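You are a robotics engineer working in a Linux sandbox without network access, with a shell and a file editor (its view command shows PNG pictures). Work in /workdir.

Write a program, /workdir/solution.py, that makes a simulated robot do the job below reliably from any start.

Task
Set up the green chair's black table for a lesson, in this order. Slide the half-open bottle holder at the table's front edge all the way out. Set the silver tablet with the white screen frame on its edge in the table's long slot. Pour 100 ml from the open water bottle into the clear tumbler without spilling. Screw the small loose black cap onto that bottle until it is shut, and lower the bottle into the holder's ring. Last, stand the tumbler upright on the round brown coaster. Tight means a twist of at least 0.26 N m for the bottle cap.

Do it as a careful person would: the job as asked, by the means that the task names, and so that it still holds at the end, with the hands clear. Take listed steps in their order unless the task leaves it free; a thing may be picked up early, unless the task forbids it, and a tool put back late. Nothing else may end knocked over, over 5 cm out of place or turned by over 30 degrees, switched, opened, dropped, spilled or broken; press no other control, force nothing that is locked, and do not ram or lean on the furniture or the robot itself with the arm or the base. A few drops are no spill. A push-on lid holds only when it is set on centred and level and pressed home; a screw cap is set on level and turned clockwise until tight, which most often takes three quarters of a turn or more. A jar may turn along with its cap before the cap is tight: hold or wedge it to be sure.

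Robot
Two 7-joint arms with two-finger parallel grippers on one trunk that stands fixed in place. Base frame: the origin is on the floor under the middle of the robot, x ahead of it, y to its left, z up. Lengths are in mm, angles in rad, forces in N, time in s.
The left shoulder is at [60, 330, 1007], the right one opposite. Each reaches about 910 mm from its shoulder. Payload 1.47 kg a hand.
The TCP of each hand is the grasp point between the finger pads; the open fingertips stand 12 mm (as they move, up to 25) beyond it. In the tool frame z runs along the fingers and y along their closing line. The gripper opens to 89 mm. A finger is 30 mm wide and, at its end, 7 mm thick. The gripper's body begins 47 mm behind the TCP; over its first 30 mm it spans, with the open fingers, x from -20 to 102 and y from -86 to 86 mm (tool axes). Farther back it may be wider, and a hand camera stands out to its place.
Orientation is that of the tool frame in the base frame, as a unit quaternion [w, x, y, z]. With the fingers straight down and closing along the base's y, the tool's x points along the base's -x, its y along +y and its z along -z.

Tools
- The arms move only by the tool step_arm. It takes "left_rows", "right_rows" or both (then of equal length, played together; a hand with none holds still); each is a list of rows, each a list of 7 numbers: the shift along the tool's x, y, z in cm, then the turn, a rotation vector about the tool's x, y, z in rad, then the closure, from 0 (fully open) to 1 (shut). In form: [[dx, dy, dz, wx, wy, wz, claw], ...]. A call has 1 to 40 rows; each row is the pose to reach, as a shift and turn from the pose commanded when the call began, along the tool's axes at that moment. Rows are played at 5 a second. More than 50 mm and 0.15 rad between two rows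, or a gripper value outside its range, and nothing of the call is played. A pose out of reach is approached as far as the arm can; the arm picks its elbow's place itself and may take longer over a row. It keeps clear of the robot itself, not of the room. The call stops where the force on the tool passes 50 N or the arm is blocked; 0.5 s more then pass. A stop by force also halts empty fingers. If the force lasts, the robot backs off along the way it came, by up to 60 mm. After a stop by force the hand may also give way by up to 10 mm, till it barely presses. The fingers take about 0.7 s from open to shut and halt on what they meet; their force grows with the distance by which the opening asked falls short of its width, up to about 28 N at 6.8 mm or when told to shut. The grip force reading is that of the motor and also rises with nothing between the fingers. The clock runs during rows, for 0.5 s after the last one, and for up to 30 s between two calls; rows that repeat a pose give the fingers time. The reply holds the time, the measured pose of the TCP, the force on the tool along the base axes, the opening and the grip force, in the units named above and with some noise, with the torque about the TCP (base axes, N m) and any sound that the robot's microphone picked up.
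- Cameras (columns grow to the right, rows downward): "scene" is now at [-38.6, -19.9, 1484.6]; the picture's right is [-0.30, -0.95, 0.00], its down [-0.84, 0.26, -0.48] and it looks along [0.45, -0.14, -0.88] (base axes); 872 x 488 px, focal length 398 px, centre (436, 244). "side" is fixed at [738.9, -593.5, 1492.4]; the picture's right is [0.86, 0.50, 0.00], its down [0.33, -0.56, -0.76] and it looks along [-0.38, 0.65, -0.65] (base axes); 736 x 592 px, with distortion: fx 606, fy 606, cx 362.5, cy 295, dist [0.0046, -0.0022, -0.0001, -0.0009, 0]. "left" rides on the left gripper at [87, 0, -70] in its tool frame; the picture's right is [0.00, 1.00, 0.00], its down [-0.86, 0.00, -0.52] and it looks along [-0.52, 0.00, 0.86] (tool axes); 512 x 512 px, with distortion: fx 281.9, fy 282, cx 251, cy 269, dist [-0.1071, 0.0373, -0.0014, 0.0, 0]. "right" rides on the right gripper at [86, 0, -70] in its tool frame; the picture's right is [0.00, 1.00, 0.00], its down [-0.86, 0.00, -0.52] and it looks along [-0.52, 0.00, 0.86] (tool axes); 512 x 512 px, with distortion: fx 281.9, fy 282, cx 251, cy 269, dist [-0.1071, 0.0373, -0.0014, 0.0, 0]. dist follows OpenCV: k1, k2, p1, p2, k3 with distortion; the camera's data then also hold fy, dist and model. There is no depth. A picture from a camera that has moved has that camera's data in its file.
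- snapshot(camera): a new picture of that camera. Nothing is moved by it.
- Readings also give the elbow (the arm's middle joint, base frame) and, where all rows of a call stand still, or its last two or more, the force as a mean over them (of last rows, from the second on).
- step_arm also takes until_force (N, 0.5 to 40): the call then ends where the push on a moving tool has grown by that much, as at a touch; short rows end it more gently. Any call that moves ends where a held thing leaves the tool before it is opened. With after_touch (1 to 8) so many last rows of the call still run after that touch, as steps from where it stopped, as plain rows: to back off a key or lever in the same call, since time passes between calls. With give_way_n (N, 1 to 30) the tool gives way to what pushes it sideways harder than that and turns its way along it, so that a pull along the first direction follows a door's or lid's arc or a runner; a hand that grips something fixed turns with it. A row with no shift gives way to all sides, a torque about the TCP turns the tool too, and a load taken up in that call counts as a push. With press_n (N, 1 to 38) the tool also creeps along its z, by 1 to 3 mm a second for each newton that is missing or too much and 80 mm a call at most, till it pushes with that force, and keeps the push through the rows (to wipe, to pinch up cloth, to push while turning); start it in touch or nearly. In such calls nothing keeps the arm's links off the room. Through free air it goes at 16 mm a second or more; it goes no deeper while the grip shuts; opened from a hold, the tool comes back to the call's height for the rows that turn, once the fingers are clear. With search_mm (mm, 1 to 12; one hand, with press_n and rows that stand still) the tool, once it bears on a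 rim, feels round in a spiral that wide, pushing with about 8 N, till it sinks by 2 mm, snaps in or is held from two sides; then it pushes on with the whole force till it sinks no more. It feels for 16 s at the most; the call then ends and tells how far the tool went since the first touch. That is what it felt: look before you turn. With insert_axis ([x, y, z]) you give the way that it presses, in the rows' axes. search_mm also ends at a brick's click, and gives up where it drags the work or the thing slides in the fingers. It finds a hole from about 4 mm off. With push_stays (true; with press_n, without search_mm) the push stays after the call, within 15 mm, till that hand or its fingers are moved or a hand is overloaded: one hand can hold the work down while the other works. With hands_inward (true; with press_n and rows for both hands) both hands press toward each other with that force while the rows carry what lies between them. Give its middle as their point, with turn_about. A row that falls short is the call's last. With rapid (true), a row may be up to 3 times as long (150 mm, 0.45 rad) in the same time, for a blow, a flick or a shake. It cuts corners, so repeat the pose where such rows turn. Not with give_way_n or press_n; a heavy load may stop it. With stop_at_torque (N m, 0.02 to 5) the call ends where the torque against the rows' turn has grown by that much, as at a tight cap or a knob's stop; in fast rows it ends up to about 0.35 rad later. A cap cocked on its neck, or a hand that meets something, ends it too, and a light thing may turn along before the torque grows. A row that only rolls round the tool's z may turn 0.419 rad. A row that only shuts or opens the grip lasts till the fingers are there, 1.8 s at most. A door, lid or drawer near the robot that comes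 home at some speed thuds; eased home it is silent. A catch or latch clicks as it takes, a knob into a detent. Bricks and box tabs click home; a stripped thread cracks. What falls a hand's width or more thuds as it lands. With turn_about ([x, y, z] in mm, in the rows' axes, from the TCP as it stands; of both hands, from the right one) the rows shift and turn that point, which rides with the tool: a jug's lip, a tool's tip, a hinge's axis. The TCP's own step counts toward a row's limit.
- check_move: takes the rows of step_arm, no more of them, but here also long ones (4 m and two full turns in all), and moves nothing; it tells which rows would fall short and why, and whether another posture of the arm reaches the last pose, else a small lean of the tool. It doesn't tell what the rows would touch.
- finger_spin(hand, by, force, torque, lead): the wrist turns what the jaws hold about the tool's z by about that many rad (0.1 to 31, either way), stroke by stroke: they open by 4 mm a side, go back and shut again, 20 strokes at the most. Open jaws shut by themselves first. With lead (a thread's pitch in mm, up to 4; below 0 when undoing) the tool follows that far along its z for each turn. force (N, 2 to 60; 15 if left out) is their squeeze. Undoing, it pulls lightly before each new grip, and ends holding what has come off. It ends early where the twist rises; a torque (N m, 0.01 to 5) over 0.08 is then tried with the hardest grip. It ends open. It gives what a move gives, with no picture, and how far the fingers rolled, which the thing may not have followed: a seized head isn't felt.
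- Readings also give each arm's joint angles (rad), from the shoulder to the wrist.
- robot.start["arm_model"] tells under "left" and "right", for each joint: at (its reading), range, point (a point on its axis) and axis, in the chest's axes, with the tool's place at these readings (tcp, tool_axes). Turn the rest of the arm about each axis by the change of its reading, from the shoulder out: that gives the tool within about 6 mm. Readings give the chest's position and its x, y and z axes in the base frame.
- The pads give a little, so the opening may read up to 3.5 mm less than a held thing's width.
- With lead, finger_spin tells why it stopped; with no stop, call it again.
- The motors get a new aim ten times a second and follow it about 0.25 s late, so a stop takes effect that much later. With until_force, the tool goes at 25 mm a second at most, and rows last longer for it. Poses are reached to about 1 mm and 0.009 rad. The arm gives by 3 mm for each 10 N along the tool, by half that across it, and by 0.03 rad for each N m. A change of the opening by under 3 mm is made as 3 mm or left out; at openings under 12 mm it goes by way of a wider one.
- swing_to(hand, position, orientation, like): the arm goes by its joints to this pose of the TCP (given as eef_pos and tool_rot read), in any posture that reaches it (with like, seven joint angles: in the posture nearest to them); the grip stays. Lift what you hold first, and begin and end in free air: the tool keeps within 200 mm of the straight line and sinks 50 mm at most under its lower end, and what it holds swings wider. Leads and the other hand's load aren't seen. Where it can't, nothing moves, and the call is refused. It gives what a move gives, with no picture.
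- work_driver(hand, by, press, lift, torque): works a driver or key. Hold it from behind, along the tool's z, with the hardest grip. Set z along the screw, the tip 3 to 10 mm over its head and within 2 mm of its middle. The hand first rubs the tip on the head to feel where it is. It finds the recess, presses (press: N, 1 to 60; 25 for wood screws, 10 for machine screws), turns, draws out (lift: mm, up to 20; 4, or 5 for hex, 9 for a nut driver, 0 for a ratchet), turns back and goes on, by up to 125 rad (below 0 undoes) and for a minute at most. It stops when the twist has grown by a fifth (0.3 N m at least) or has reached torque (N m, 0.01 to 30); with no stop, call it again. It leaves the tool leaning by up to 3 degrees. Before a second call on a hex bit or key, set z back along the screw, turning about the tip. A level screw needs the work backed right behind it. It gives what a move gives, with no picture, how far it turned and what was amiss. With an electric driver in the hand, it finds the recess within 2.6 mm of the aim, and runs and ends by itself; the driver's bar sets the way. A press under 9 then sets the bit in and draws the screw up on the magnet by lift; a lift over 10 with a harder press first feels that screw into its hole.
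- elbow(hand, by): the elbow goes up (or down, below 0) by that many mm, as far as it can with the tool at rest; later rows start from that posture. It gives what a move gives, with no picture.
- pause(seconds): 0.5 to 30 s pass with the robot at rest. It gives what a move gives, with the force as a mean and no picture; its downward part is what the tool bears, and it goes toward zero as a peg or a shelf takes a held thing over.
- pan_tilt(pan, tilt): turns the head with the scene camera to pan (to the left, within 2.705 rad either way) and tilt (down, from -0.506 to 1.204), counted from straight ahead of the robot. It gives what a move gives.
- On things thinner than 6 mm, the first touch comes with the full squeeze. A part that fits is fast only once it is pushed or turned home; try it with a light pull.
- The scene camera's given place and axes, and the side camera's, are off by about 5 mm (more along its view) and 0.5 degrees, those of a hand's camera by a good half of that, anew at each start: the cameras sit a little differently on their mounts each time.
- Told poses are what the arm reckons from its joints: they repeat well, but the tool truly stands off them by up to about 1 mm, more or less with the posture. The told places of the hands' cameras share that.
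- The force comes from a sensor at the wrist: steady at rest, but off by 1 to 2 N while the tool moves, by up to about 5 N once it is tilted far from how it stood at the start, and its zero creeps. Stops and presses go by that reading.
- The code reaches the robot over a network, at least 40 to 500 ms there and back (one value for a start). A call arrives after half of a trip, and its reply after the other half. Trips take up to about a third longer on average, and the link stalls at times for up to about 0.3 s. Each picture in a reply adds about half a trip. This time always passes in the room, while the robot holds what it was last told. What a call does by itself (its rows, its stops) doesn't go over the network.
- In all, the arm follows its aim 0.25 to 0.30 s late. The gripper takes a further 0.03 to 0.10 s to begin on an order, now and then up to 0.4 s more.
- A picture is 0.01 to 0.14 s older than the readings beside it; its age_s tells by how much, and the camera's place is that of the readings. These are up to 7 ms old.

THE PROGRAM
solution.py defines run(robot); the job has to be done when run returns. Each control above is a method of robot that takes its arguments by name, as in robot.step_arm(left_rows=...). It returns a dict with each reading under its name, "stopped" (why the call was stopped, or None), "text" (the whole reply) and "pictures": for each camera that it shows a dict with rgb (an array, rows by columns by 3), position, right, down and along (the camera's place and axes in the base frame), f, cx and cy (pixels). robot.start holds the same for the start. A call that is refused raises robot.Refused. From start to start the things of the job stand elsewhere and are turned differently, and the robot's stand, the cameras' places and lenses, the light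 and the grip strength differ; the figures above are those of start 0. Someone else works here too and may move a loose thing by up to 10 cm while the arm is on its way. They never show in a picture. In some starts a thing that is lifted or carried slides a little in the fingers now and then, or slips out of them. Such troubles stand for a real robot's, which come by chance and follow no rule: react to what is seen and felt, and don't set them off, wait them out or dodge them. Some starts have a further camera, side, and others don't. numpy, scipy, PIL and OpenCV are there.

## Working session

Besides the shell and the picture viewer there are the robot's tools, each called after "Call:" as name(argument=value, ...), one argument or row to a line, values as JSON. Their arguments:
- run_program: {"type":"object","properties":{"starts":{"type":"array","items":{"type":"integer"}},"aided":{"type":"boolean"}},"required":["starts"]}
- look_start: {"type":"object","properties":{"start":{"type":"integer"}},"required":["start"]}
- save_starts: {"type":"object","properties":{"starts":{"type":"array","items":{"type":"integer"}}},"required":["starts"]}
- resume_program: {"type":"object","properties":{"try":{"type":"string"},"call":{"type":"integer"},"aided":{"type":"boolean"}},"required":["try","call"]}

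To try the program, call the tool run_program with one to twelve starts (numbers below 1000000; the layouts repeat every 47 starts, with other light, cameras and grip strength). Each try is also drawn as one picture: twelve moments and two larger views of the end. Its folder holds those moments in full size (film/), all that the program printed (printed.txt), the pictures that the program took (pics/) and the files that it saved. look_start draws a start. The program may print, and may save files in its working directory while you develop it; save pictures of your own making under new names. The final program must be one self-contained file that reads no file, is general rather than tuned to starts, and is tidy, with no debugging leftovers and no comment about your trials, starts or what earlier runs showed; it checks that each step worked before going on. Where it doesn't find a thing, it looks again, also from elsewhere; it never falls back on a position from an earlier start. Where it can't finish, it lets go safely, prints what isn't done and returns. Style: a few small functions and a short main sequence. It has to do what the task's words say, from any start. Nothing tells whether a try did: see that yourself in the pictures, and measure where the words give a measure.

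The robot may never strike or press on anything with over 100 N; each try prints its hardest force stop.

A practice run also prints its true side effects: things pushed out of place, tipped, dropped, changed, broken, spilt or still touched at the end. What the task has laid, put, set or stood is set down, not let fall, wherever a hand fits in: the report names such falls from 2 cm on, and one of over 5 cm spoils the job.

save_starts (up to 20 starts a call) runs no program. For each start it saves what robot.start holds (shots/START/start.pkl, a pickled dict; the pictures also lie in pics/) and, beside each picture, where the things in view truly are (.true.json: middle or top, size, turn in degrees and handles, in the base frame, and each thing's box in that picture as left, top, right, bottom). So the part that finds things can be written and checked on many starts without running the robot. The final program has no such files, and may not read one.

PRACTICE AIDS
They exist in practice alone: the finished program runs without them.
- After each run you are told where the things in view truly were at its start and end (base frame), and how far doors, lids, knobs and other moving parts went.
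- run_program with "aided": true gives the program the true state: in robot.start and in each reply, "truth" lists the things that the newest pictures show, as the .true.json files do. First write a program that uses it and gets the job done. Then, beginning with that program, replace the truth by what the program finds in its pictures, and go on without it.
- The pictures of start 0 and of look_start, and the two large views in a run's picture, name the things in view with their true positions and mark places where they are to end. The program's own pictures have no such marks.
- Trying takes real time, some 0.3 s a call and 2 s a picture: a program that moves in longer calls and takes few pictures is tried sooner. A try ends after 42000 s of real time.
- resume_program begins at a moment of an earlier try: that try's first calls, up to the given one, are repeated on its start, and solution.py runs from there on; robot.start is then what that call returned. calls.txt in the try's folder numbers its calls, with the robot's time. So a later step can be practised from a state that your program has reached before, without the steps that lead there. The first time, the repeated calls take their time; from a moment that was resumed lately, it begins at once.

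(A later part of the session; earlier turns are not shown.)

```bash
cd /workdir; f(){ sed 's/ q\[[^]]*\]//' | cut -c1-165; }; grep -B9 'tumbler drags' runs/039_start241/log.txt | f; echo; grep -B14 'has slid down' runs/039_start245/log.txt | f | grep -v 'see '; echo; grep -B4 'PRINT.*no longer' runs/039_start244/log.txt | f; echo; grep '  water' runs/039_start241/log.txt | tail -6; grep -c . runs/039_start241/log.txt
```

```text
  TRUE #681 tumbler moved [-1.  0. 23.] to [701. 138. 839.]
#681 1334s lift/move r [701.5, 139.7, 851.6] F [0.0, -0.5, -4.5] w 76.3   
  TRUE #682 tumbler moved [  0.   0. -10.] to [701. 138. 829.]
#682 1336s check_aloft/feel r [701.5, 140.1, 841.3] F [-0.2, -0.6, -4.1] w 76.3 {'until_force': 2.5}  
  TRUE #683 tumbler moved [ 1. -1. 10.] to [702. 137. 839.]
#683 1337s check_aloft/move r [701.6, 139.3, 851.3] F [0.2, -0.6, -4.3] w 76.3   
#684 1338s carry/bear r [701.6, 139.4, 851.4] F [0.2, -0.4, -4.2] w 76.3 {'until_force': 3}  
  TRUE #685 tumbler moved [ -3. -20. -23.] to [699. 117. 816.]
#685 1340s carry/bear r [698.8, 118.1, 853.2] F [0.1, -0.7, -1.5] w 77.7 {'until_force': 3}  stopped in row 3 (right hand): 
PRINT Could not stand the tumbler on the coaster: the tumbler drags.

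  choose lift_bottle option 0/10 gap 22 (0.1s)
#237 431s travel/swing r [482.9, -46.7, 1060.2] F [0.4, 0.6, 0.4] w 88.9   
#238 432s lift_bottle/grip r [483.4, -47.5, 1059.8] F [0.2, 0.4, 0.3] w 78.8   
#240 435s approach/move r [484.2, -47.3, 843.4] F [0.3, 0.4, -0.1] w 78.8   
#242 438s approach/move r [482.0, 1.7, 835.8] F [0.5, 0.4, 0.3] w 78.8   
#244 440s approach/move r [481.9, 46.1, 830.5] F [0.3, 0.4, 0.3] w 78.8   
#245 442s take/grip r [481.9, 46.0, 830.6] F [0.3, 0.1, 0.1] w 63.7   
  TRUE #246 water bottle moved [ 0. -2. 12.] to [482.  45. 869.]
#246 444s lift/move r [481.6, 45.7, 860.5] F [0.2, 0.6, -2.9] w 63.3   
  TRUE #247 water bottle moved [  0.   1. -11.] to [482.  46. 858.]
#247 446s check_aloft/feel r [481.4, 45.7, 848.9] F [0.4, 0.4, -2.9] w 63.3 {'until_force': 2.5}  stopped in row 5 (right hand): 
PRINT Could not pour the water: the bottle has slid down.

#633 1242s travel/swing l [329.5, 480.4, 1099.6] F [0.5, -0.6, -0.9] w 88.5   
  choose take_tumbler option 2/120 gap 100 (0.2s)
#634 1246s travel/swing r [683.4, 13.6, 1060.6] F [1.8, 1.6, 0.5] w 88.9   
  see tumbler r span 12 score 0.27/0.28 NO [700.9 131.1   0. ] err  true [699.0, 132.0, 816.0]
PRINT Could not stand the tumbler on the coaster: the tumbler is no longer where it was.

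  water 82.6 at 0.0 steps 8@8 -4 #426 bounds 71 119 free 82.64631334309351
  water 91.3 at 0.0 steps 8@8 -4 #428 bounds 73 119 free 91.2551286837134
  water 92.9 at 0.0 steps 6@8 -5 #430 bounds 73 119 free 92.90011073650979
  water 94.6 at 0.0 steps 6@8 -4 #432 bounds 83 112 free 94.63280937450168
  water 93.0 at 0.0 steps 8@8 -5 #434 bounds 83 112 free 92.98626257294433
  water None at 0.0 steps 7@8 -3 #436 bounds 83 117 free 195.78810346866186
892
```

```bash
cd /workdir && ls && wc -l src/*.py && cat build.py && cat src/a_geometry.py
```

```text
__pycache__
anom.py
build.py
dev_tail.py
devlib.py
dry.py
dry1.py
dump.py
dv.py
ed.py
exp
jumps.py
last.sh
lib0.py
pics
prog.py
runs
see.py
sheet.py
shots
solution.py
src
src_bak_ctx4
src_bak_ctx5
start0
t1.py
t10.py
t2.py
t3.py
t4.py
t5.py
t6.py
t7.py
t8.py
t9.py
tm.py
v
vt.py
wp.py
  139 src/a_geometry.py
  139 src/b_vision.py
  187 src/c_arm.py
  221 src/d_scene.py
  507 src/e_steps.py
 1193 total
# build.py final | dev [key=value ...]   (state=runs/X/stateN.pkl resumes; last=N; once=1; after=file)
import sys,glob,pickle,os
src=''.join(open(f).read() for f in sorted(glob.glob('/workdir/src/*.py')))
open('/workdir/prog.py','w').write(src)
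if sys.argv[1]=='dev':
    cfg={k:(int(v) if v.isdigit() else os.path.abspath(v)) for k,v in (a.split('=') for a in sys.argv[2:])}
    if 'state' in cfg and 'n' not in cfg: cfg['n']=pickle.load(open(cfg['state'],'rb'))['n']; print('resume at call',cfg['n'])
    src+=open('/workdir/dev_tail.py').read().replace('__CFG__',repr(cfg))
open('/workdir/solution.py','w').write(src); compile(src,'s','exec')
"""Sets up the chair's table for a lesson: holder out, tablet in its slot, 100 ml poured, bottle shut and
stowed, tumbler on its coaster.

Lengths are in mm and angles in degrees. A place is (x, y, turn) in the base frame; a pose is (position, axes).
The table's own frame lies in the middle of its slot, with x away from the robot and y along the slot.
"""
import itertools

import cv2
import numpy as np
from scipy.optimize import least_squares
from scipy.spatial import KDTree
from scipy.spatial.transform import Rotation

UP = np.array([0., 0., 1.])
TOP = 770.  # height of the table top
HIGH = TOP + 290  # an empty hand travels freely at this height
RIGHT_EDGE, SLOT_DEPTH = -209.4, 13
RING_Y, RING_OUT, RING_DEPTH = 250., -75., 60  # the holder's ring in the table's frame
TABLET_WIDTH, TABLET_LENGTH = 137.6, 212.8
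BOTTLE_HEIGHT, SHUT_HEIGHT, MOUTH_RADIUS = 174, 178, 13
TUMBLER_HEIGHT = 92
WALL_HEIGHTS = np.arange(-10, 70, .25)  # the tumbler's inside
WALL_RADII = 31 + .06 * WALL_HEIGHTS
GRIP_HEIGHT, CAP_GRIP = 60, 26  # the TCP's height over the underside of the bottle and of the cap
BOTTLE_SQUEEZE = 59  # the opening to ask for on the bottle's thin wall, which a full grip would crack
TIPS = 24  # how far the shut fingertips stand beyond the TCP
PORTION = 100.  # ml
YIELD = 11.  # ml that a degree more of tilt lets out of the bottle
TWIST = .38  # N m


class Failure(Exception):
    """A step did not work out as it should."""


def require(condition, complaint):
    if not condition:
        raise Failure(complaint)


# ---------------------------------------------------------------- geometry

def turn(vector):
    return cv2.Rodrigues(np.radians(np.asarray(vector, float)))[0]


def turn_of(axes):
    return np.degrees(Rotation.from_matrix(axes).as_rotvec())


def yaw(angle):
    return turn(UP * angle)


def heading(azimuth):
    return yaw(azimuth)[:, 0]


def spot(place, z):
    return np.array([place[0], place[1], z], float)


def apart(place, other):
    return np.hypot(place[0] - other[0], place[1] - other[1])


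def hand_axes(azimuth, pitch, roll=0):
    """The fingers point along the azimuth, that far below level. At roll 0 the camera is on top."""
    return yaw(azimuth) @ turn([0, pitch, 0]) @ np.array([[0., 0, 1], [0, -1, 0], [1, 0, 0]]) @ yaw(roll)


def between(first, last, fractions=np.linspace(0, 1, 9)):
    swing = turn_of(first[1].T @ last[1])
    return [(first[0] + (last[0] - first[0]) * part, first[1] @ turn(swing * part)) for part in fractions]


def distance(first, last):
    """How far apart two poses are, with a degree of turn counted as 5.5 mm."""
    return max(np.linalg.norm(last[0] - first[0]), 5.5 * np.linalg.norm(turn_of(first[1].T @ last[1])))


def cloud(poses, points):
    """Where points that ride with the tool are at all these poses."""
    return np.vstack([position + points @ axes.T for position, axes in poses])


def outline(half_x, half_y, corner, z, centre=(0, 0), spacing=3.):
    """Points and outward normals along a level rectangle with round corners."""
    angle = np.linspace(0, 2 * np.pi, 4 * int(corner / spacing * 1.6 + 1), endpoint=False)
    angle += angle[1] / 2
    inner = np.array([half_x, half_y]) - corner
    normals = [np.c_[np.cos(angle), np.sin(angle)]]
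    points = [np.sign(normals[0]) * inner + corner * normals[0]]
    for normal in np.array([[1., 0], [-1, 0], [0, 1], [0, -1]]):
        length = abs(normal[::-1]) @ inner
        along = np.arange(spacing / 2 - length, length, spacing)[:, None] * normal[::-1]
        points.append(normal * [half_x, half_y] + along)
        normals.append(normal + 0 * along)
    points, normals = np.vstack(points) + centre, np.vstack(normals)
    return np.c_[points, np.full(len(points), z)], np.c_[normals, np.zeros(len(points))]


def circle(radius, z, spacing=1.):
    return outline(radius, radius, radius, z, spacing=spacing)


def placed(shape, place):
    """An outline at a place, which may go on with a rise and two tilts."""
    rise, *tilts = place[3:] if len(place) > 3 else (0, 0, 0)
    axes = yaw(place[2]) @ turn([*tilts, 0])
    return (shape[0] - TOP * UP) @ axes.T + spot(place, TOP + rise), shape[1] @ axes.T


def hand_points(opening):
    """Points that fill the hand, in the tool frame: fingers, links, body, plug, camera and wrist."""
    half = opening / 2
    boxes = [((-15, 15), (half, half + 12), (-30, 20)), ((-15, 15), (half, half + 42), (-80, -45)),
             ((-24, 24), (0, 62), (-75, -47)), ((-30, 30), (0, 65), (-110, -75)), ((-37, 37), (0, 65), (-150, -110)),
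             ((-55, -35), (0, 20), (-120, -82)), ((37, 112), (0, 22), (-98, -66)), ((-42, 42), (0, 42), (-290, -150))]
    points = np.array([point for box in boxes for point in itertools.product(*(np.linspace(*side, 4) for side in box))])
    return np.vstack([points, points * [1, -1, 1]])


SHAPES = {
    'table': [outline(202.1, 274.8, 28.4, TOP, (174.7, 65.4), 6), outline(7.3, 169, 3, TOP, spacing=4)],
    'tablet': [outline(61, 96.5, 1, TOP + 9.8), outline(TABLET_WIDTH / 2, TABLET_LENGTH / 2, 8, TOP + 9.8)],
    'ring': [circle(38, TOP - 8)],
    'bottle': [circle(17.3, TOP + 158), circle(14, TOP + 158), circle(MOUTH_RADIUS, TOP + 173)],
    'shut bottle': [circle(16.2, TOP + SHUT_HEIGHT)],
    'tumbler': [circle(38.7, TOP + 91)],
    'cap': [circle(16.2, TOP + 15)],
    'coaster': [circle(50.7, TOP + 5.5)]}
BRIGHT_OUTSIDE = {'table': (1, 1), 'tablet': (1, -1)}  # for each outline, the side that is the brighter one
BULK = {'bottle': [(35, 115), (28, 135), (19, SHUT_HEIGHT)], 'tumbler': [(40, TUMBLER_HEIGHT)],
        'cap': [(17, 16)], 'coaster': [(51, 6)]}  # upright cylinders: radius, height
BULK['shut bottle'] = BULK['bottle']
```

```bash
cd /workdir && cat src/b_vision.py
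```

```text
# ---------------------------------------------------------------- vision

class View:
    """A picture, with its camera's place and focal length corrected by the errors of the mount."""

    def __init__(self, camera, picture, mount):
        self.camera, self.picture = camera, picture
        self.grey = cv2.GaussianBlur(picture['rgb'].astype(np.float32).mean(2), (0, 0), .7)
        self.correct(mount)

    def correct(self, mount):
        told = self.picture
        axes = np.c_[told['right'], told['down'], told['along']]
        self.position, self.axes = told['position'] + axes @ mount[:3], axes @ turn(mount[3:6])
        self.focal = np.array([told['f'], told.get('fy', told['f'])]) * (1 + mount[6] / 100)
        self.bloom = mount[7]

    def project(self, points):
        local = (points - self.position) @ self.axes
        depth = np.maximum(local[..., 2], 1e-3)
        x, y = np.clip(local[..., 0] / depth, -2, 2), np.clip(local[..., 1] / depth, -2, 2)
        k1, k2, p1, p2, k3 = self.picture.get('dist', np.zeros(5))
        r2 = x * x + y * y
        gain = 1 + r2 * (k1 + r2 * (k2 + r2 * k3))
        bent = np.stack([x * gain + 2 * p1 * x * y + p2 * (r2 + 2 * x * x),
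                         y * gain + 2 * p2 * x * y + p1 * (r2 + 2 * y * y)], -1)
        return bent * self.focal + [self.picture['cx'], self.picture['cy']]

    def read(self, pixels):
        return cv2.remap(self.grey, pixels.astype(np.float32), None, cv2.INTER_CUBIC, borderValue=np.nan)

    def edges(self, points, normals, sign, reach):
        """The strongest step in brightness across an outline near each of its points: found, where, which way."""
        pixels = self.project(points)
        along = self.project(points + np.cross(UP, normals)) - pixels
        across = np.c_[-along[:, 1], along[:, 0]] / (np.linalg.norm(along, axis=1)[:, None] + 1e-9)
        across *= np.sign(((self.project(points + normals) - pixels) * across).sum(1))[:, None]
        offsets = np.arange(-reach - 1, reach + 1.01, .25)
        profile = self.read(pixels[:, None] + offsets[:, None] * across[:, None])
        step = np.nan_to_num(sign * (profile[:, 6:] - profile[:, :-6]))
        best = step.argmax(1)
        near = abs(np.arange(step.shape[1]) - best[:, None]) < 7
        weight = np.maximum(step - .6 * step.max(1, keepdims=True), 0) * near
        shift = weight @ offsets[3:-3] / (weight.sum(1) + 1e-9)
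        found = (step.max(1) > 6) & (best > 0) & (best < step.shape[1] - 1) & ~np.isnan(profile).any(1)
        return found, pixels + shift[:, None] * across, across


def match(view, shape, centre, span, cell, turns):
    """How well the picture's edges run along a level outline, for each turn and each place on a grid."""
    size = int(np.linalg.norm(shape[0][:, :2], axis=1).max() / cell) + 3
    steps = int(span / cell)
    offsets = np.arange(-steps - size, steps + size + 1) * cell
    x, y = np.meshgrid(centre[0] + offsets, centre[1] + offsets, indexing='ij')
    flat = view.read(view.project(np.dstack([x, y, 0 * x + shape[0][0, 2]])))
    gx, gy = np.gradient(cv2.GaussianBlur(flat, (0, 0), .6))
    power = gx * gx + gy * gy
    if not np.isnan(power).all():
        power += 3 * np.nanmedian(power) + .1
    fields = [np.nan_to_num(field / power) for field in (gx * gx - gy * gy, 2 * gx * gy)]
    scores = np.zeros((len(turns), 2 * steps + 1, 2 * steps + 1))
    for score, angle in zip(scores, turns):
        points, normals = placed(shape, (0, 0, angle))
        nx, ny = normals.T[:2]
        for field, weights in zip(fields, (nx * nx - ny * ny, 2 * nx * ny)):
            template = np.zeros((2 * size + 1, 2 * size + 1), np.float32)
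            np.add.at(template, tuple(np.round(points[:, :2] / cell).astype(int).T + size), weights / len(weights))
            score += cv2.matchTemplate(field, template, cv2.TM_CCORR)
    return scores


def search(views, shapes, centre, span, cell, turns=(0,)):
    """The place at which the outlines fit the views best, and how well they fit there, from 0 to 1."""
    scores = np.mean([match(view, shape, centre, span, cell, turns) for view in views for shape in shapes], 0)
    which, *peak = np.unravel_index(scores.argmax(), scores.shape)
    plane = cv2.GaussianBlur(scores[which], (0, 0), 1)
    grid = np.indices(plane.shape)
    weight = np.maximum(plane - .8 * plane[tuple(peak)], 1e-9) * (np.hypot(grid[0] - peak[0], grid[1] - peak[1]) < 3.5)
    middle = (grid * weight).sum((1, 2)) / weight.sum()
    return np.r_[centre[:2] + (middle - len(plane) // 2) * cell, turns[which]], scores.max()


def refine(views, places, mounts=()):
    """Moves the table or the tablet, and the cameras' mounts if given, until the outlines lie on the edges seen."""
    loose = {'table': [50, 50, 20, .01, .01, .01], 'tablet': [50, 50, 20, .5, .3, 1]}
    start = np.concatenate([np.r_[place[:3], 0, 0, 0] for place in places.values()] + [mounts[name] for name in mounts])
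    spread = np.concatenate([loose[name] for name in places] + [[3, 3, 3, .3, .3, .3, .7, .3]] * len(mounts))

    def unpack(state):
        count = 6 * len(places)
        return dict(zip(places, state[:count].reshape(-1, 6))), dict(zip(mounts, state[count:].reshape(-1, 8)))

    def outlines(state):
        new_places, new_mounts = unpack(state)
        for view in views:
            if mounts:
                view.correct(new_mounts[view.camera])
            for name, place in new_places.items():
                for shape, sign in zip(SHAPES[name], BRIGHT_OUTSIDE[name]):
                    points, normals = placed(shape, place)
                    if shape is SHAPES['table'][0]:  # a side that faces the camera shows its lower edge
                        points[((view.position - points) * normals).sum(1) > 0, 2] -= 16.6
                    yield view, points, normals, sign

    def errors(state):
        misses = np.concatenate([((view.project(points) - pixels) * across).sum(1)[found] + sign * view.bloom
                                 for (view, points, _, sign), (found, pixels, across) in zip(outlines(state), seen)])
        damped = np.sign(misses) * reach / 5 * np.sqrt(np.log1p((5 * misses / reach) ** 2))
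        return np.r_[damped, .7 * (state - start) / spread]

    state = start
    for reach in (8, 4, 2, 1.5):
        seen = [view.edges(points, normals, sign, reach) for view, points, normals, sign in outlines(state)]
        state = least_squares(errors, state, x_scale='jac', max_nfev=5).x
    return unpack(state)


def near_wall(view, tumbler):
    """The brightness of the tumbler's inner wall on the camera's side, by height and by angle."""
    towards = view.position - spot(tumbler, 0)
    angles = np.arctan2(towards[1], towards[0]) + np.radians(np.linspace(-55, 55, 56))
    wall = np.dstack([tumbler[0] + np.outer(WALL_RADII, np.cos(angles)), tumbler[1] + np.outer(WALL_RADII, np.sin(angles)),
                      TOP + WALL_HEIGHTS[:, None] + 0 * angles])
    return np.nan_to_num(view.read(view.project(wall)))


def water_in(gain, least, most):
    """The ml in the tumbler, from the band by which its wall has grown lighter; None if no level is clear within
    the bounds."""
    step, heights, radii = np.median(gain[8:] - gain[:-8], 1), WALL_HEIGHTS[4:-4], WALL_RADII[4:-4]
    floor = np.argmax(step * (heights < 18))
    if step[floor] < 4:
        return 0.
    volumes = np.cumsum(np.pi * radii ** 2 * np.gradient(heights) / 1000)
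    volumes -= volumes[floor]
    drop = -step * (volumes > max(least, 18)) * (volumes < most)
    return volumes[drop.argmax()] if drop.max() > max(3, .22 * step[floor]) else None
```

```bash
cd /workdir && cat src/c_arm.py src/d_scene.py
```

```text
# ---------------------------------------------------------------- arms

class Arm:
    """One arm: its last readings, its kinematics and its moves."""

    def __init__(self, robot, name):
        self.robot, self.name = robot, name
        self.claw, self.way_out = 0., np.zeros(3)
        self.load = self.bulk = self.origin = self.held_width = None
        model, chest = robot.start['arm_model'][name], np.array(robot.start['chest position'])
        self.zero, (self.lowest, self.highest) = np.array(model['at']), np.array(model['range']).T
        self.pivots, self.hinges = np.array(model['point']) + chest, np.array(model['axis'])
        self.tool = np.array(model['tcp']) + chest, np.array(model['tool_axes']).T
        self.sense = self.hinges[0][2]  # the odd joints of the two arms count opposite ways
        self.home = np.array([330, -480 * self.sense, HIGH + 40]), hand_axes(60 * self.sense, 90)
        self.note(robot.start)

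    def note(self, reply):
        self.position, quaternion, self.joints, self.width, self.force = (
            np.array(reply[f'{self.name}_{key}']) for key in ('eef_pos', 'tool_rot', 'joint angles', 'width', 'ft_force'))
        self.axes = Rotation.from_quat(np.roll(quaternion, -1)).as_matrix()
        self.pose = self.position, self.axes

    def call(self, control, **arguments):
        reply = getattr(self.robot, control)(**arguments)
        self.note(reply)
        return reply

    def forward(self, joints):
        """The tool's pose at these joint angles, and a point on each joint's axis with that axis."""
        axes, shift, pivots, hinges = np.eye(3), np.zeros(3), [], []
        for pivot, hinge, angle in zip(self.pivots, self.hinges, joints - self.zero):
            pivots.append(axes @ pivot + shift)
            hinges.append(axes @ hinge)
            axes = axes @ cv2.Rodrigues(hinge * angle)[0]
            shift = pivots[-1] - axes @ pivot
        return axes @ self.tool[0] + shift, axes @ self.tool[1], np.array(pivots), np.array(hinges)

    def forearm(self, joints):
        """Points along the middle of the wrist and the bent forearm."""
        *_, pivots, hinges = self.forward(joints)
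        bend = np.array([[0, 0], [0, 55], [60, 68], [120, 58], [180, 25], [240, 0]])
        return pivots[5] - bend * [self.sense, 1] @ hinges[4:6]

    def inverse(self, pose, joints):
        """Joint angles for a pose, with the elbow up, the wrist not flipped and no joint at its limit, or None."""
        for step in range(70):
            position, axes, pivots, hinges = self.forward(joints)
            error = np.r_[(pose[0] - position) / 300, cv2.Rodrigues(pose[1] @ axes.T)[0].ravel()]
            if step > 12 and np.linalg.norm(error) < .005:
                return joints
            jacobian = np.c_[np.cross(hinges, position - pivots) / 300, hinges].T
            solver = jacobian.T @ np.linalg.inv(jacobian @ jacobian.T + 1e-3 * np.eye(6))
            wish = -.2 * joints * (np.arange(7) == 2) * (step < 40)
            change = solver @ (error - jacobian @ wish) + wish
            joints = np.clip(joints + change / max(1, abs(change).max() / .3), self.lowest + [.1, .1, .1, .5, .1, 1.9, .1],
                             self.highest - .1)
        return None

    def postures(self, poses):
        """Joint angles with which the arm can go through the poses, or None. With a load it keeps its posture."""
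        reach = poses[0][0] - 250 * poses[0][1][:, 2] - self.pivots[1]
        seeds = [[self.sense * np.arctan2(reach[1], reach[0]), .2, 0, 1.6, wrist, 1.3, roll]
                 for wrist, roll in itertools.product((0, 1.5, -1.5), (-1.7, 1.7))]
        best, most = None, 0
        for seed in [self.joints] if self.load else seeds:
            track = [np.array(seed)]
            for pose in poses:
                if track[-1] is not None:
                    track.append(self.inverse(pose, track[-1]))
            if track[-1] is not None:
                room = np.minimum(track[1:] - self.lowest, self.highest - track[1:]).min() + .1 * track[1][5]
                if room > most:
                    best, most = track[1:], room
        return best

    def follow(self, poses, **options):
        """Goes through the poses at five a second. Returns why the arm stopped early, or None."""
        for first in range(0, len(poses), 40):
            rows = [[*(position - self.position) @ self.axes / 10, *np.radians(turn_of(self.axes.T @ axes)), self.claw]
                    for position, axes in poses[first:first + 40]]
            stopped = self.call('step_arm', **{f'{self.name}_rows': np.array(rows).tolist()}, **options)['stopped']
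            if stopped:
                return stopped
        return None

    def move(self, position, axes=None, speed=130, slack=8):
        """Goes straight to a pose, easing in and out."""
        axes = self.axes if axes is None else axes
        for _ in range(2):  # an arm that was pressing on something needs a second go
            count = int(np.ceil(5 * distance(self.pose, (position, axes)) / speed)) + 1
            parts = np.sin(np.arange(1, count + 1) / count * np.pi / 2) ** 2
            stopped = self.follow(between(self.pose, (position, axes), parts))
            require(not stopped, f'the {self.name} arm was stopped: {stopped}')
            if np.linalg.norm(position - self.position) < 3:
                return
        require(np.linalg.norm(position - self.position) < slack, f'the {self.name} arm fell short')

    def feel(self, shift, force, speed=15):
        """Shifts slowly until the push on the hand has grown by the force. Returns whether it did."""
        count = int(np.ceil(5 * np.linalg.norm(shift) / speed))
        poses = between(self.pose, (self.position + shift, self.axes), np.arange(1, count + 1) / count)
        return bool(self.follow(poses, until_force=force))

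    def grip(self, opening):
        self.claw = float(np.clip(1 - opening / 89, 0, 1))
        if abs(self.width - opening) > 1:
            self.follow([self.pose] * 2)

    def spin(self, angle, **options):
        """Turns what the fingers hold by so many radians. Returns why they stopped early, or None."""
        stopped = self.call('finger_spin', hand=self.name, by=angle, **options)['stopped']
        self.claw = float(np.clip(1 - self.width / 89, 0, 1))
        return stopped

    def withdraw(self):
        """Backs away from the last thing touched and rises above the table."""
        if self.way_out.any():
            self.move(self.position + self.way_out, speed=70)
        self.way_out = np.zeros(3)
        if self.position[2] < HIGH - 40:
            self.move(spot(self.position, HIGH), slack=40)

    def swing(self, poses):
        """Goes by the joints to the first pose, in a posture that suits them all."""
        track = self.postures(poses)
        require(track, f'the {self.name} arm has no posture for the move')
        self.call('swing_to', hand=self.name, position=poses[0][0].tolist(), like=track[0].tolist(),
                  orientation=np.roll(Rotation.from_matrix(poses[0][1]).as_quat(), 1).tolist())

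    def travel(self, poses):
        """Takes the empty hand over the table to above the first pose."""
        poses = [(spot(poses[0][0], max(HIGH, poses[0][0][2])), poses[0][1]), *poses]
        self.withdraw()
        try:
            self.swing(poses)
        except self.robot.Refused:  # the posture changes too much for one swing
            self.swing([self.home])
            self.swing(poses)

    def park(self):
        if np.linalg.norm(self.position - self.home[0]) > 20:
            self.travel([self.home])

    def take(self, name, place, widths, opening=0):
        """Shuts the fingers on a thing and notes its bulk in the tool frame."""
        self.grip(opening)
        if not widths[0] < self.width < widths[1]:
            self.grip(89)
            raise Failure(f'the {name} is not between the fingers')
        rims = [circle(size, z, 20)[0] for radius, height in BULK.get(name, [(1, 0)])
                for size, z in ((radius / 3, TOP), (radius, TOP), (radius, TOP + height))]
        self.load, self.origin, self.held_width = name, self.pose, self.width
        self.bulk = (np.vstack(rims) + spot(place, 0) - self.position) @ self.axes

    def holds(self):
        return self.load is not None and abs(self.width - self.held_width) < 5 and self.width > 89 * (1 - self.claw) + 1.5

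    def check_hold(self):
        require(self.holds(), f'the {self.load} slipped out')

    def bear(self, pose):
        """Moves the load slowly and in short legs, and halts if it drags or no longer hangs on the hand."""
        count = int(distance(self.pose, pose) / 10) + 1
        poses = between(self.pose, pose, np.arange(count + 1) / count)
        for first in range(-7, count + 1, 8):
            before = self.force[2]
            stopped = self.follow(poses[max(first, 0):first + 8], until_force=3)
            self.check_hold()
            require(not stopped and self.force[2] < before + 1.6, f'the {self.load} drags')

    def lower_into(self, seat, axes, depth, offsets, force):
        """Lowers the load into a recess that deep, trying to the sides if it meets the rim."""
        for offset in offsets:
            self.move(seat + offset + (depth + 12) * UP, axes, speed=60)
            self.feel(-(depth + 16) * UP, force, 10 + depth / 6)
            self.check_hold()
            if self.position[2] < seat[2] + depth / 2:
                return
            self.move(self.position + 12 * UP, speed=40)
        raise Failure(f'the {self.load} does not go in')

    def release(self, opening=89):
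        self.load = None
        self.grip(opening)


# ---------------------------------------------------------------- what the robot knows of the scene

class Scene:
    """The two arms, the cameras' mounts and the last seen place of each thing."""

    def __init__(self, robot):
        self.robot, self.left, self.right = robot, Arm(robot, 'left'), Arm(robot, 'right')
        self.mounts = {camera: np.zeros(8) for camera in ('left', 'right', 'scene')}
        self.places = {}
        self.misses, self.cramped = 0, False  # how often the step in hand has failed; whether a hand has found no room
        self.tablet_edge = None  # once the tablet stands in the slot: the middle of its top, in the table's frame
        self.dry_wall = None  # how the tumbler's wall looked before the pour
        self.poured, self.tilt = 0., 42.  # the ml in the tumbler; up to this angle the bottle lets no more out

    def other(self, arm):
        return self.right if arm is self.left else self.left

    def look(self, *cameras):
        return [View(camera, self.robot.snapshot(camera=camera)['pictures'][camera], self.mounts[camera])
                for camera in cameras]

    def on_table(self, x, y, height=0):
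        table = self.places['table']
        return spot(table, TOP) + yaw(table[2]) @ [x, y, height]

    def in_table(self, place):
        table = self.places['table']
        return (spot(place, 0) - spot(table, 0)) @ yaw(table[2])

    def on_top(self, place):
        """Whether a place lies well within the table's edges."""
        x, y, _ = self.in_table(place)
        return 40 < x < 335 and -165 < y < 295

    def heading(self, azimuth):
        return heading(self.places['table'][2] + azimuth)

    def hand_axes(self, azimuth, pitch, roll=0):
        return hand_axes(self.places['table'][2] + azimuth, pitch, roll)

    def overlook(self, arm, stand, target, azimuth):
        """Puts a hand high over the table, as near to the stand as it easily gets, pointing at the target."""
        position = self.on_table(*stand, HIGH + 20 - TOP)
        reach = position[:2] - arm.pivots[1][:2]
        position[:2] -= reach * max(0, 1 - 500 / np.linalg.norm(reach))
        towards = self.on_table(*target) - position
        lean = np.cross(-UP, towards) / np.linalg.norm(towards)
        arm.travel([(position, turn(np.degrees(lean)) @ self.hand_axes(azimuth, 90))])
        arm.grip(89)

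    def tour(self, shift=0):
        """Four views of the table from the left hand."""
        if self.right.load is None:
            self.right.park()
        views = []
        for stand, azimuth in (((110, 150), 170), ((170, 90), -90), ((220, 170), 0), ((150, 230), 80)):
            self.overlook(self.left, np.add(stand, shift), (190, 140), azimuth)
            views += self.look('left')
        return views

    def recognise(self, name, views, centre, span, least):
        """Notes the place of a thing if the views show it within the span."""
        if name in BRIGHT_OUTSIDE:
            turns = np.arange(-45, 46, 3.) if span > 30 else self.places[name][2] + np.arange(-6., 7, 1.5)
            place, score = search(views, SHAPES[name], centre, span, 4 if span > 30 else 2, turns)
            if score > least:
                self.places[name] = refine(views, {name: place})[0][name][:3]
        else:
            place, score = search(views, SHAPES[name], centre, span, 1.5)
            if score > least:
                self.places[name] = search(views, SHAPES[name], place, 5, .6)[0]
        return score > least

    def confirm(self, name, views):
        """Whether the views show a thing about where it was rather than elsewhere; its place is brought up to date."""
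        place, square = self.places[name], name in BRIGHT_OUTSIDE
        best, score = search(views, SHAPES[name], place, 120, 3 if square else 1.5, [place[2]])
        least = max(.25, score - (.15 if square else .3)) if apart(best, place) > 15 else .25
        return self.recognise(name, views, place, 12, least)

    def track_table(self, views):
        """The chair swivels and rolls easily, so its table is measured again and again."""
        require(self.recognise('table', views, self.places['table'], 30, .25), 'the table is not to be seen')

    def find(self, name, views=()):
        """Looks for a thing all over the table: in the views given, then from more and more sides."""
        for shift in (None, 0, (60, -70), (-40, 70)):
            views = views if shift is None else self.tour(shift)
            if views and self.recognise(name, views, self.on_table(175, 65), 330, .4):
                return
        raise Failure(f'the {name} is not to be seen')

    def watch(self, name):
        """A view of a thing's place from the left hand above it. The table's place is brought up to date."""
        x, y, _ = self.in_table(self.places[name])
        self.overlook(self.left, (x - 20, max(y + 60, 150)), (x, y), 80)
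        views = self.look('left')
        self.track_table(views + self.look('scene'))
        return views

    def locate(self, *names):
        """Brings the places of these things up to date, and leaves the left hand watching the first."""
        for name in names[::-1]:
            if not self.confirm(name, self.watch(name)):
                self.find(name)
                self.confirm(name, self.watch(name))

    def glance(self):
        """Brings the places of the round things up to date, as far as a tour shows them."""
        require('table' in self.places and self.left.load is None, 'there is no way to look around')
        views = self.tour()
        self.left.park()
        for name in BULK.keys() & self.places.keys() - {self.right.load}:
            self.recognise(name, views, self.places[name], 130, .4)

    def obstacles(self, ignore):
        """Upright cylinders (x, y, radius, top) that hold all that stands on the table."""
        cylinders = [(*self.places[name][:2], radius, TOP + height) for name in BULK
                     if name in self.places and name not in ignore for radius, height in BULK[name]]
        if self.tablet_edge is not None:
            x, y, height = self.tablet_edge
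            cylinders += [(*self.on_table(x * part, y + along)[:2], 10, TOP + height * part)
                          for part in (.4, .7, 1) for along in np.linspace(-100, 100, 11)]
        return np.array(cylinders).reshape(-1, 4)

    def clearance(self, points, ignore=()):
        """The least gap between these points and the things on the table."""
        x, y, z = points.T
        middle_x, middle_y, radius, top = self.obstacles(ignore).T[:, :, None]
        return np.maximum(np.hypot(x - middle_x, y - middle_y) - radius, z - top).min(initial=100)

    def choose(self, arm, options, roomy=22):
        """Of (gap, poses, ...) in order of liking: the first that is roomy, or else the roomiest, that is within reach,
        keeps the hands apart and the forearm off the things."""
        hand = KDTree(cloud([self.other(arm).pose], hand_points(self.other(arm).width)))
        for gap, poses, *rest in sorted(options, key=lambda option: -min(option[0], roomy)):
            way = [(spot(poses[0][0], HIGH), poses[0][1]), *poses]
            if gap > 0 and hand.query(cloud(way, hand_points(60)))[0].min() > 25:
                track = arm.postures(between(arm.pose, poses[0], (.3, .6)) + poses if arm.load else way)
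                if track and self.clearance(np.vstack([*map(arm.forearm, track[-len(poses):])]), [arm.load]) > 48:
                    return poses, *rest
        self.cramped = True
        raise Failure(f'the {arm.name} hand finds no room')

    def approach(self, arm, name, poses, cameras):
        """Goes through the poses, which end at a thing, making sure on the way that it has not been moved."""
        planned = self.places[name]
        for position, axes in poses:
            require(self.confirm(name, self.look(*cameras)), f'the {name} is no longer where it was')
            shift = spot(self.places[name] - planned, 0)
            arm.move(position + shift, axes, speed=110 if position is poses[0][0] else 50)
            arm.way_out = poses[0][0] + shift - arm.position

    def ground(self, arm):
        """The height of what lies under the load: the table or a low thing on it."""
        x, y, z = cloud([arm.pose], arm.bulk).T
        return max([TOP] + [top for middle_x, middle_y, radius, top in self.obstacles([arm.load])
                            if top < z.min() + 8 and np.hypot(x - middle_x, y - middle_y).min() < radius + 6])

    def check_aloft(self, arm):
        """Dips the load towards the ground, which it meets only if it has slid down in the fingers."""
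        arm.check_hold()
        position, height = arm.position, cloud([arm.pose], arm.bulk)[:, 2].min() - self.ground(arm)
        require(not arm.feel(min(13 - height, -3) * UP, 2.5, 20), f'the {arm.load} has slid down')
        arm.move(position)
        arm.check_hold()

    def lift(self, arm, height):
        arm.move(arm.position + height * UP, speed=30)
        self.check_aloft(arm)

    def carry(self, arm, position, axes):
        """Carries the load to a pose: low, and round the things in the way rather than over them."""
        def gap(poses):
            return self.clearance(cloud(poses, np.vstack([hand_points(arm.width), arm.bulk])), [arm.load])

        least = min(8, gap([arm.pose, (position, axes)]) - 2)
        across = np.cross(UP, position - arm.position) / (apart(position, arm.position) + 1e-6)
        for rise, aside in itertools.product(range(0, 201, 20), (0, 40, -40, 80, -80, 130, -130)):
            z = max(arm.position[2], position[2]) + rise
            first, (middle, turned), last = between((spot(arm.position, z), arm.axes), (spot(position, z), axes), (0, .5, 1))
            detour = middle + aside * across, turned
            way = between(first, detour) + between(detour, last)
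            if gap(way) > least and (not aside or self.on_top(detour[0]) and arm.postures(way[::3])):
                break
        for pose in (first, detour if aside else last, last, (position, axes)):
            if distance(arm.pose, pose) > 2:
                arm.bear(pose)

    def take_back(self, arm):
        """Carries a load that doesn't rest on the table to where it came from, or to the nearest spot with room."""
        if not arm.holds() or self.ground(arm) < TOP + 8 and arm.feel(-6 * UP, 2.5, 8):
            return
        (position, axes), options = arm.origin, []
        arm.move(arm.position + 6 * UP, axes, speed=70)
        if arm.load in BULK:
            for shift in sorted(itertools.product(range(-150, 151, 30), repeat=2), key=np.linalg.norm):
                poses = [(position + spot(shift, 0) - back * axes[:, 2], axes) for back in (0, 50, 100)]
                gap = self.clearance(cloud(poses, np.vstack([hand_points(89), arm.bulk])), [arm.load])
                options.append((gap * self.on_top(poses[0][0]), poses[:2]))
            position = self.choose(arm, options)[0][0][0]
        self.carry(arm, position + 24 * UP, axes)

    def put_down(self, arm):
        """Lowers the load until it rests, opens the hand and takes it clear."""
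        if arm.load is not None:
            drop = max(arm.position[2] - arm.origin[0][2], 0) + 12
            require(not arm.holds() or arm.feel(-drop * UP, 2.5, 10), f'the {arm.load} finds nothing to rest on')
            self.places[arm.load] = self.places[arm.load] + spot(arm.position - arm.origin[0], 0)
            arm.release()
            arm.way_out = -60 * arm.axes[:, 2]
        arm.park()

    def let_go(self):
        """Empties both hands and takes them clear, with a look at where the things are now."""
        for action, *arm in ((self.take_back, self.left), (self.put_down, self.left), (self.glance,),
                             (self.take_back, self.right), (self.put_down, self.right)):
            try:
                action(*arm)
            except (Failure, self.robot.Refused) as trouble:
                print(f'While clearing the hands: {trouble}.')
```

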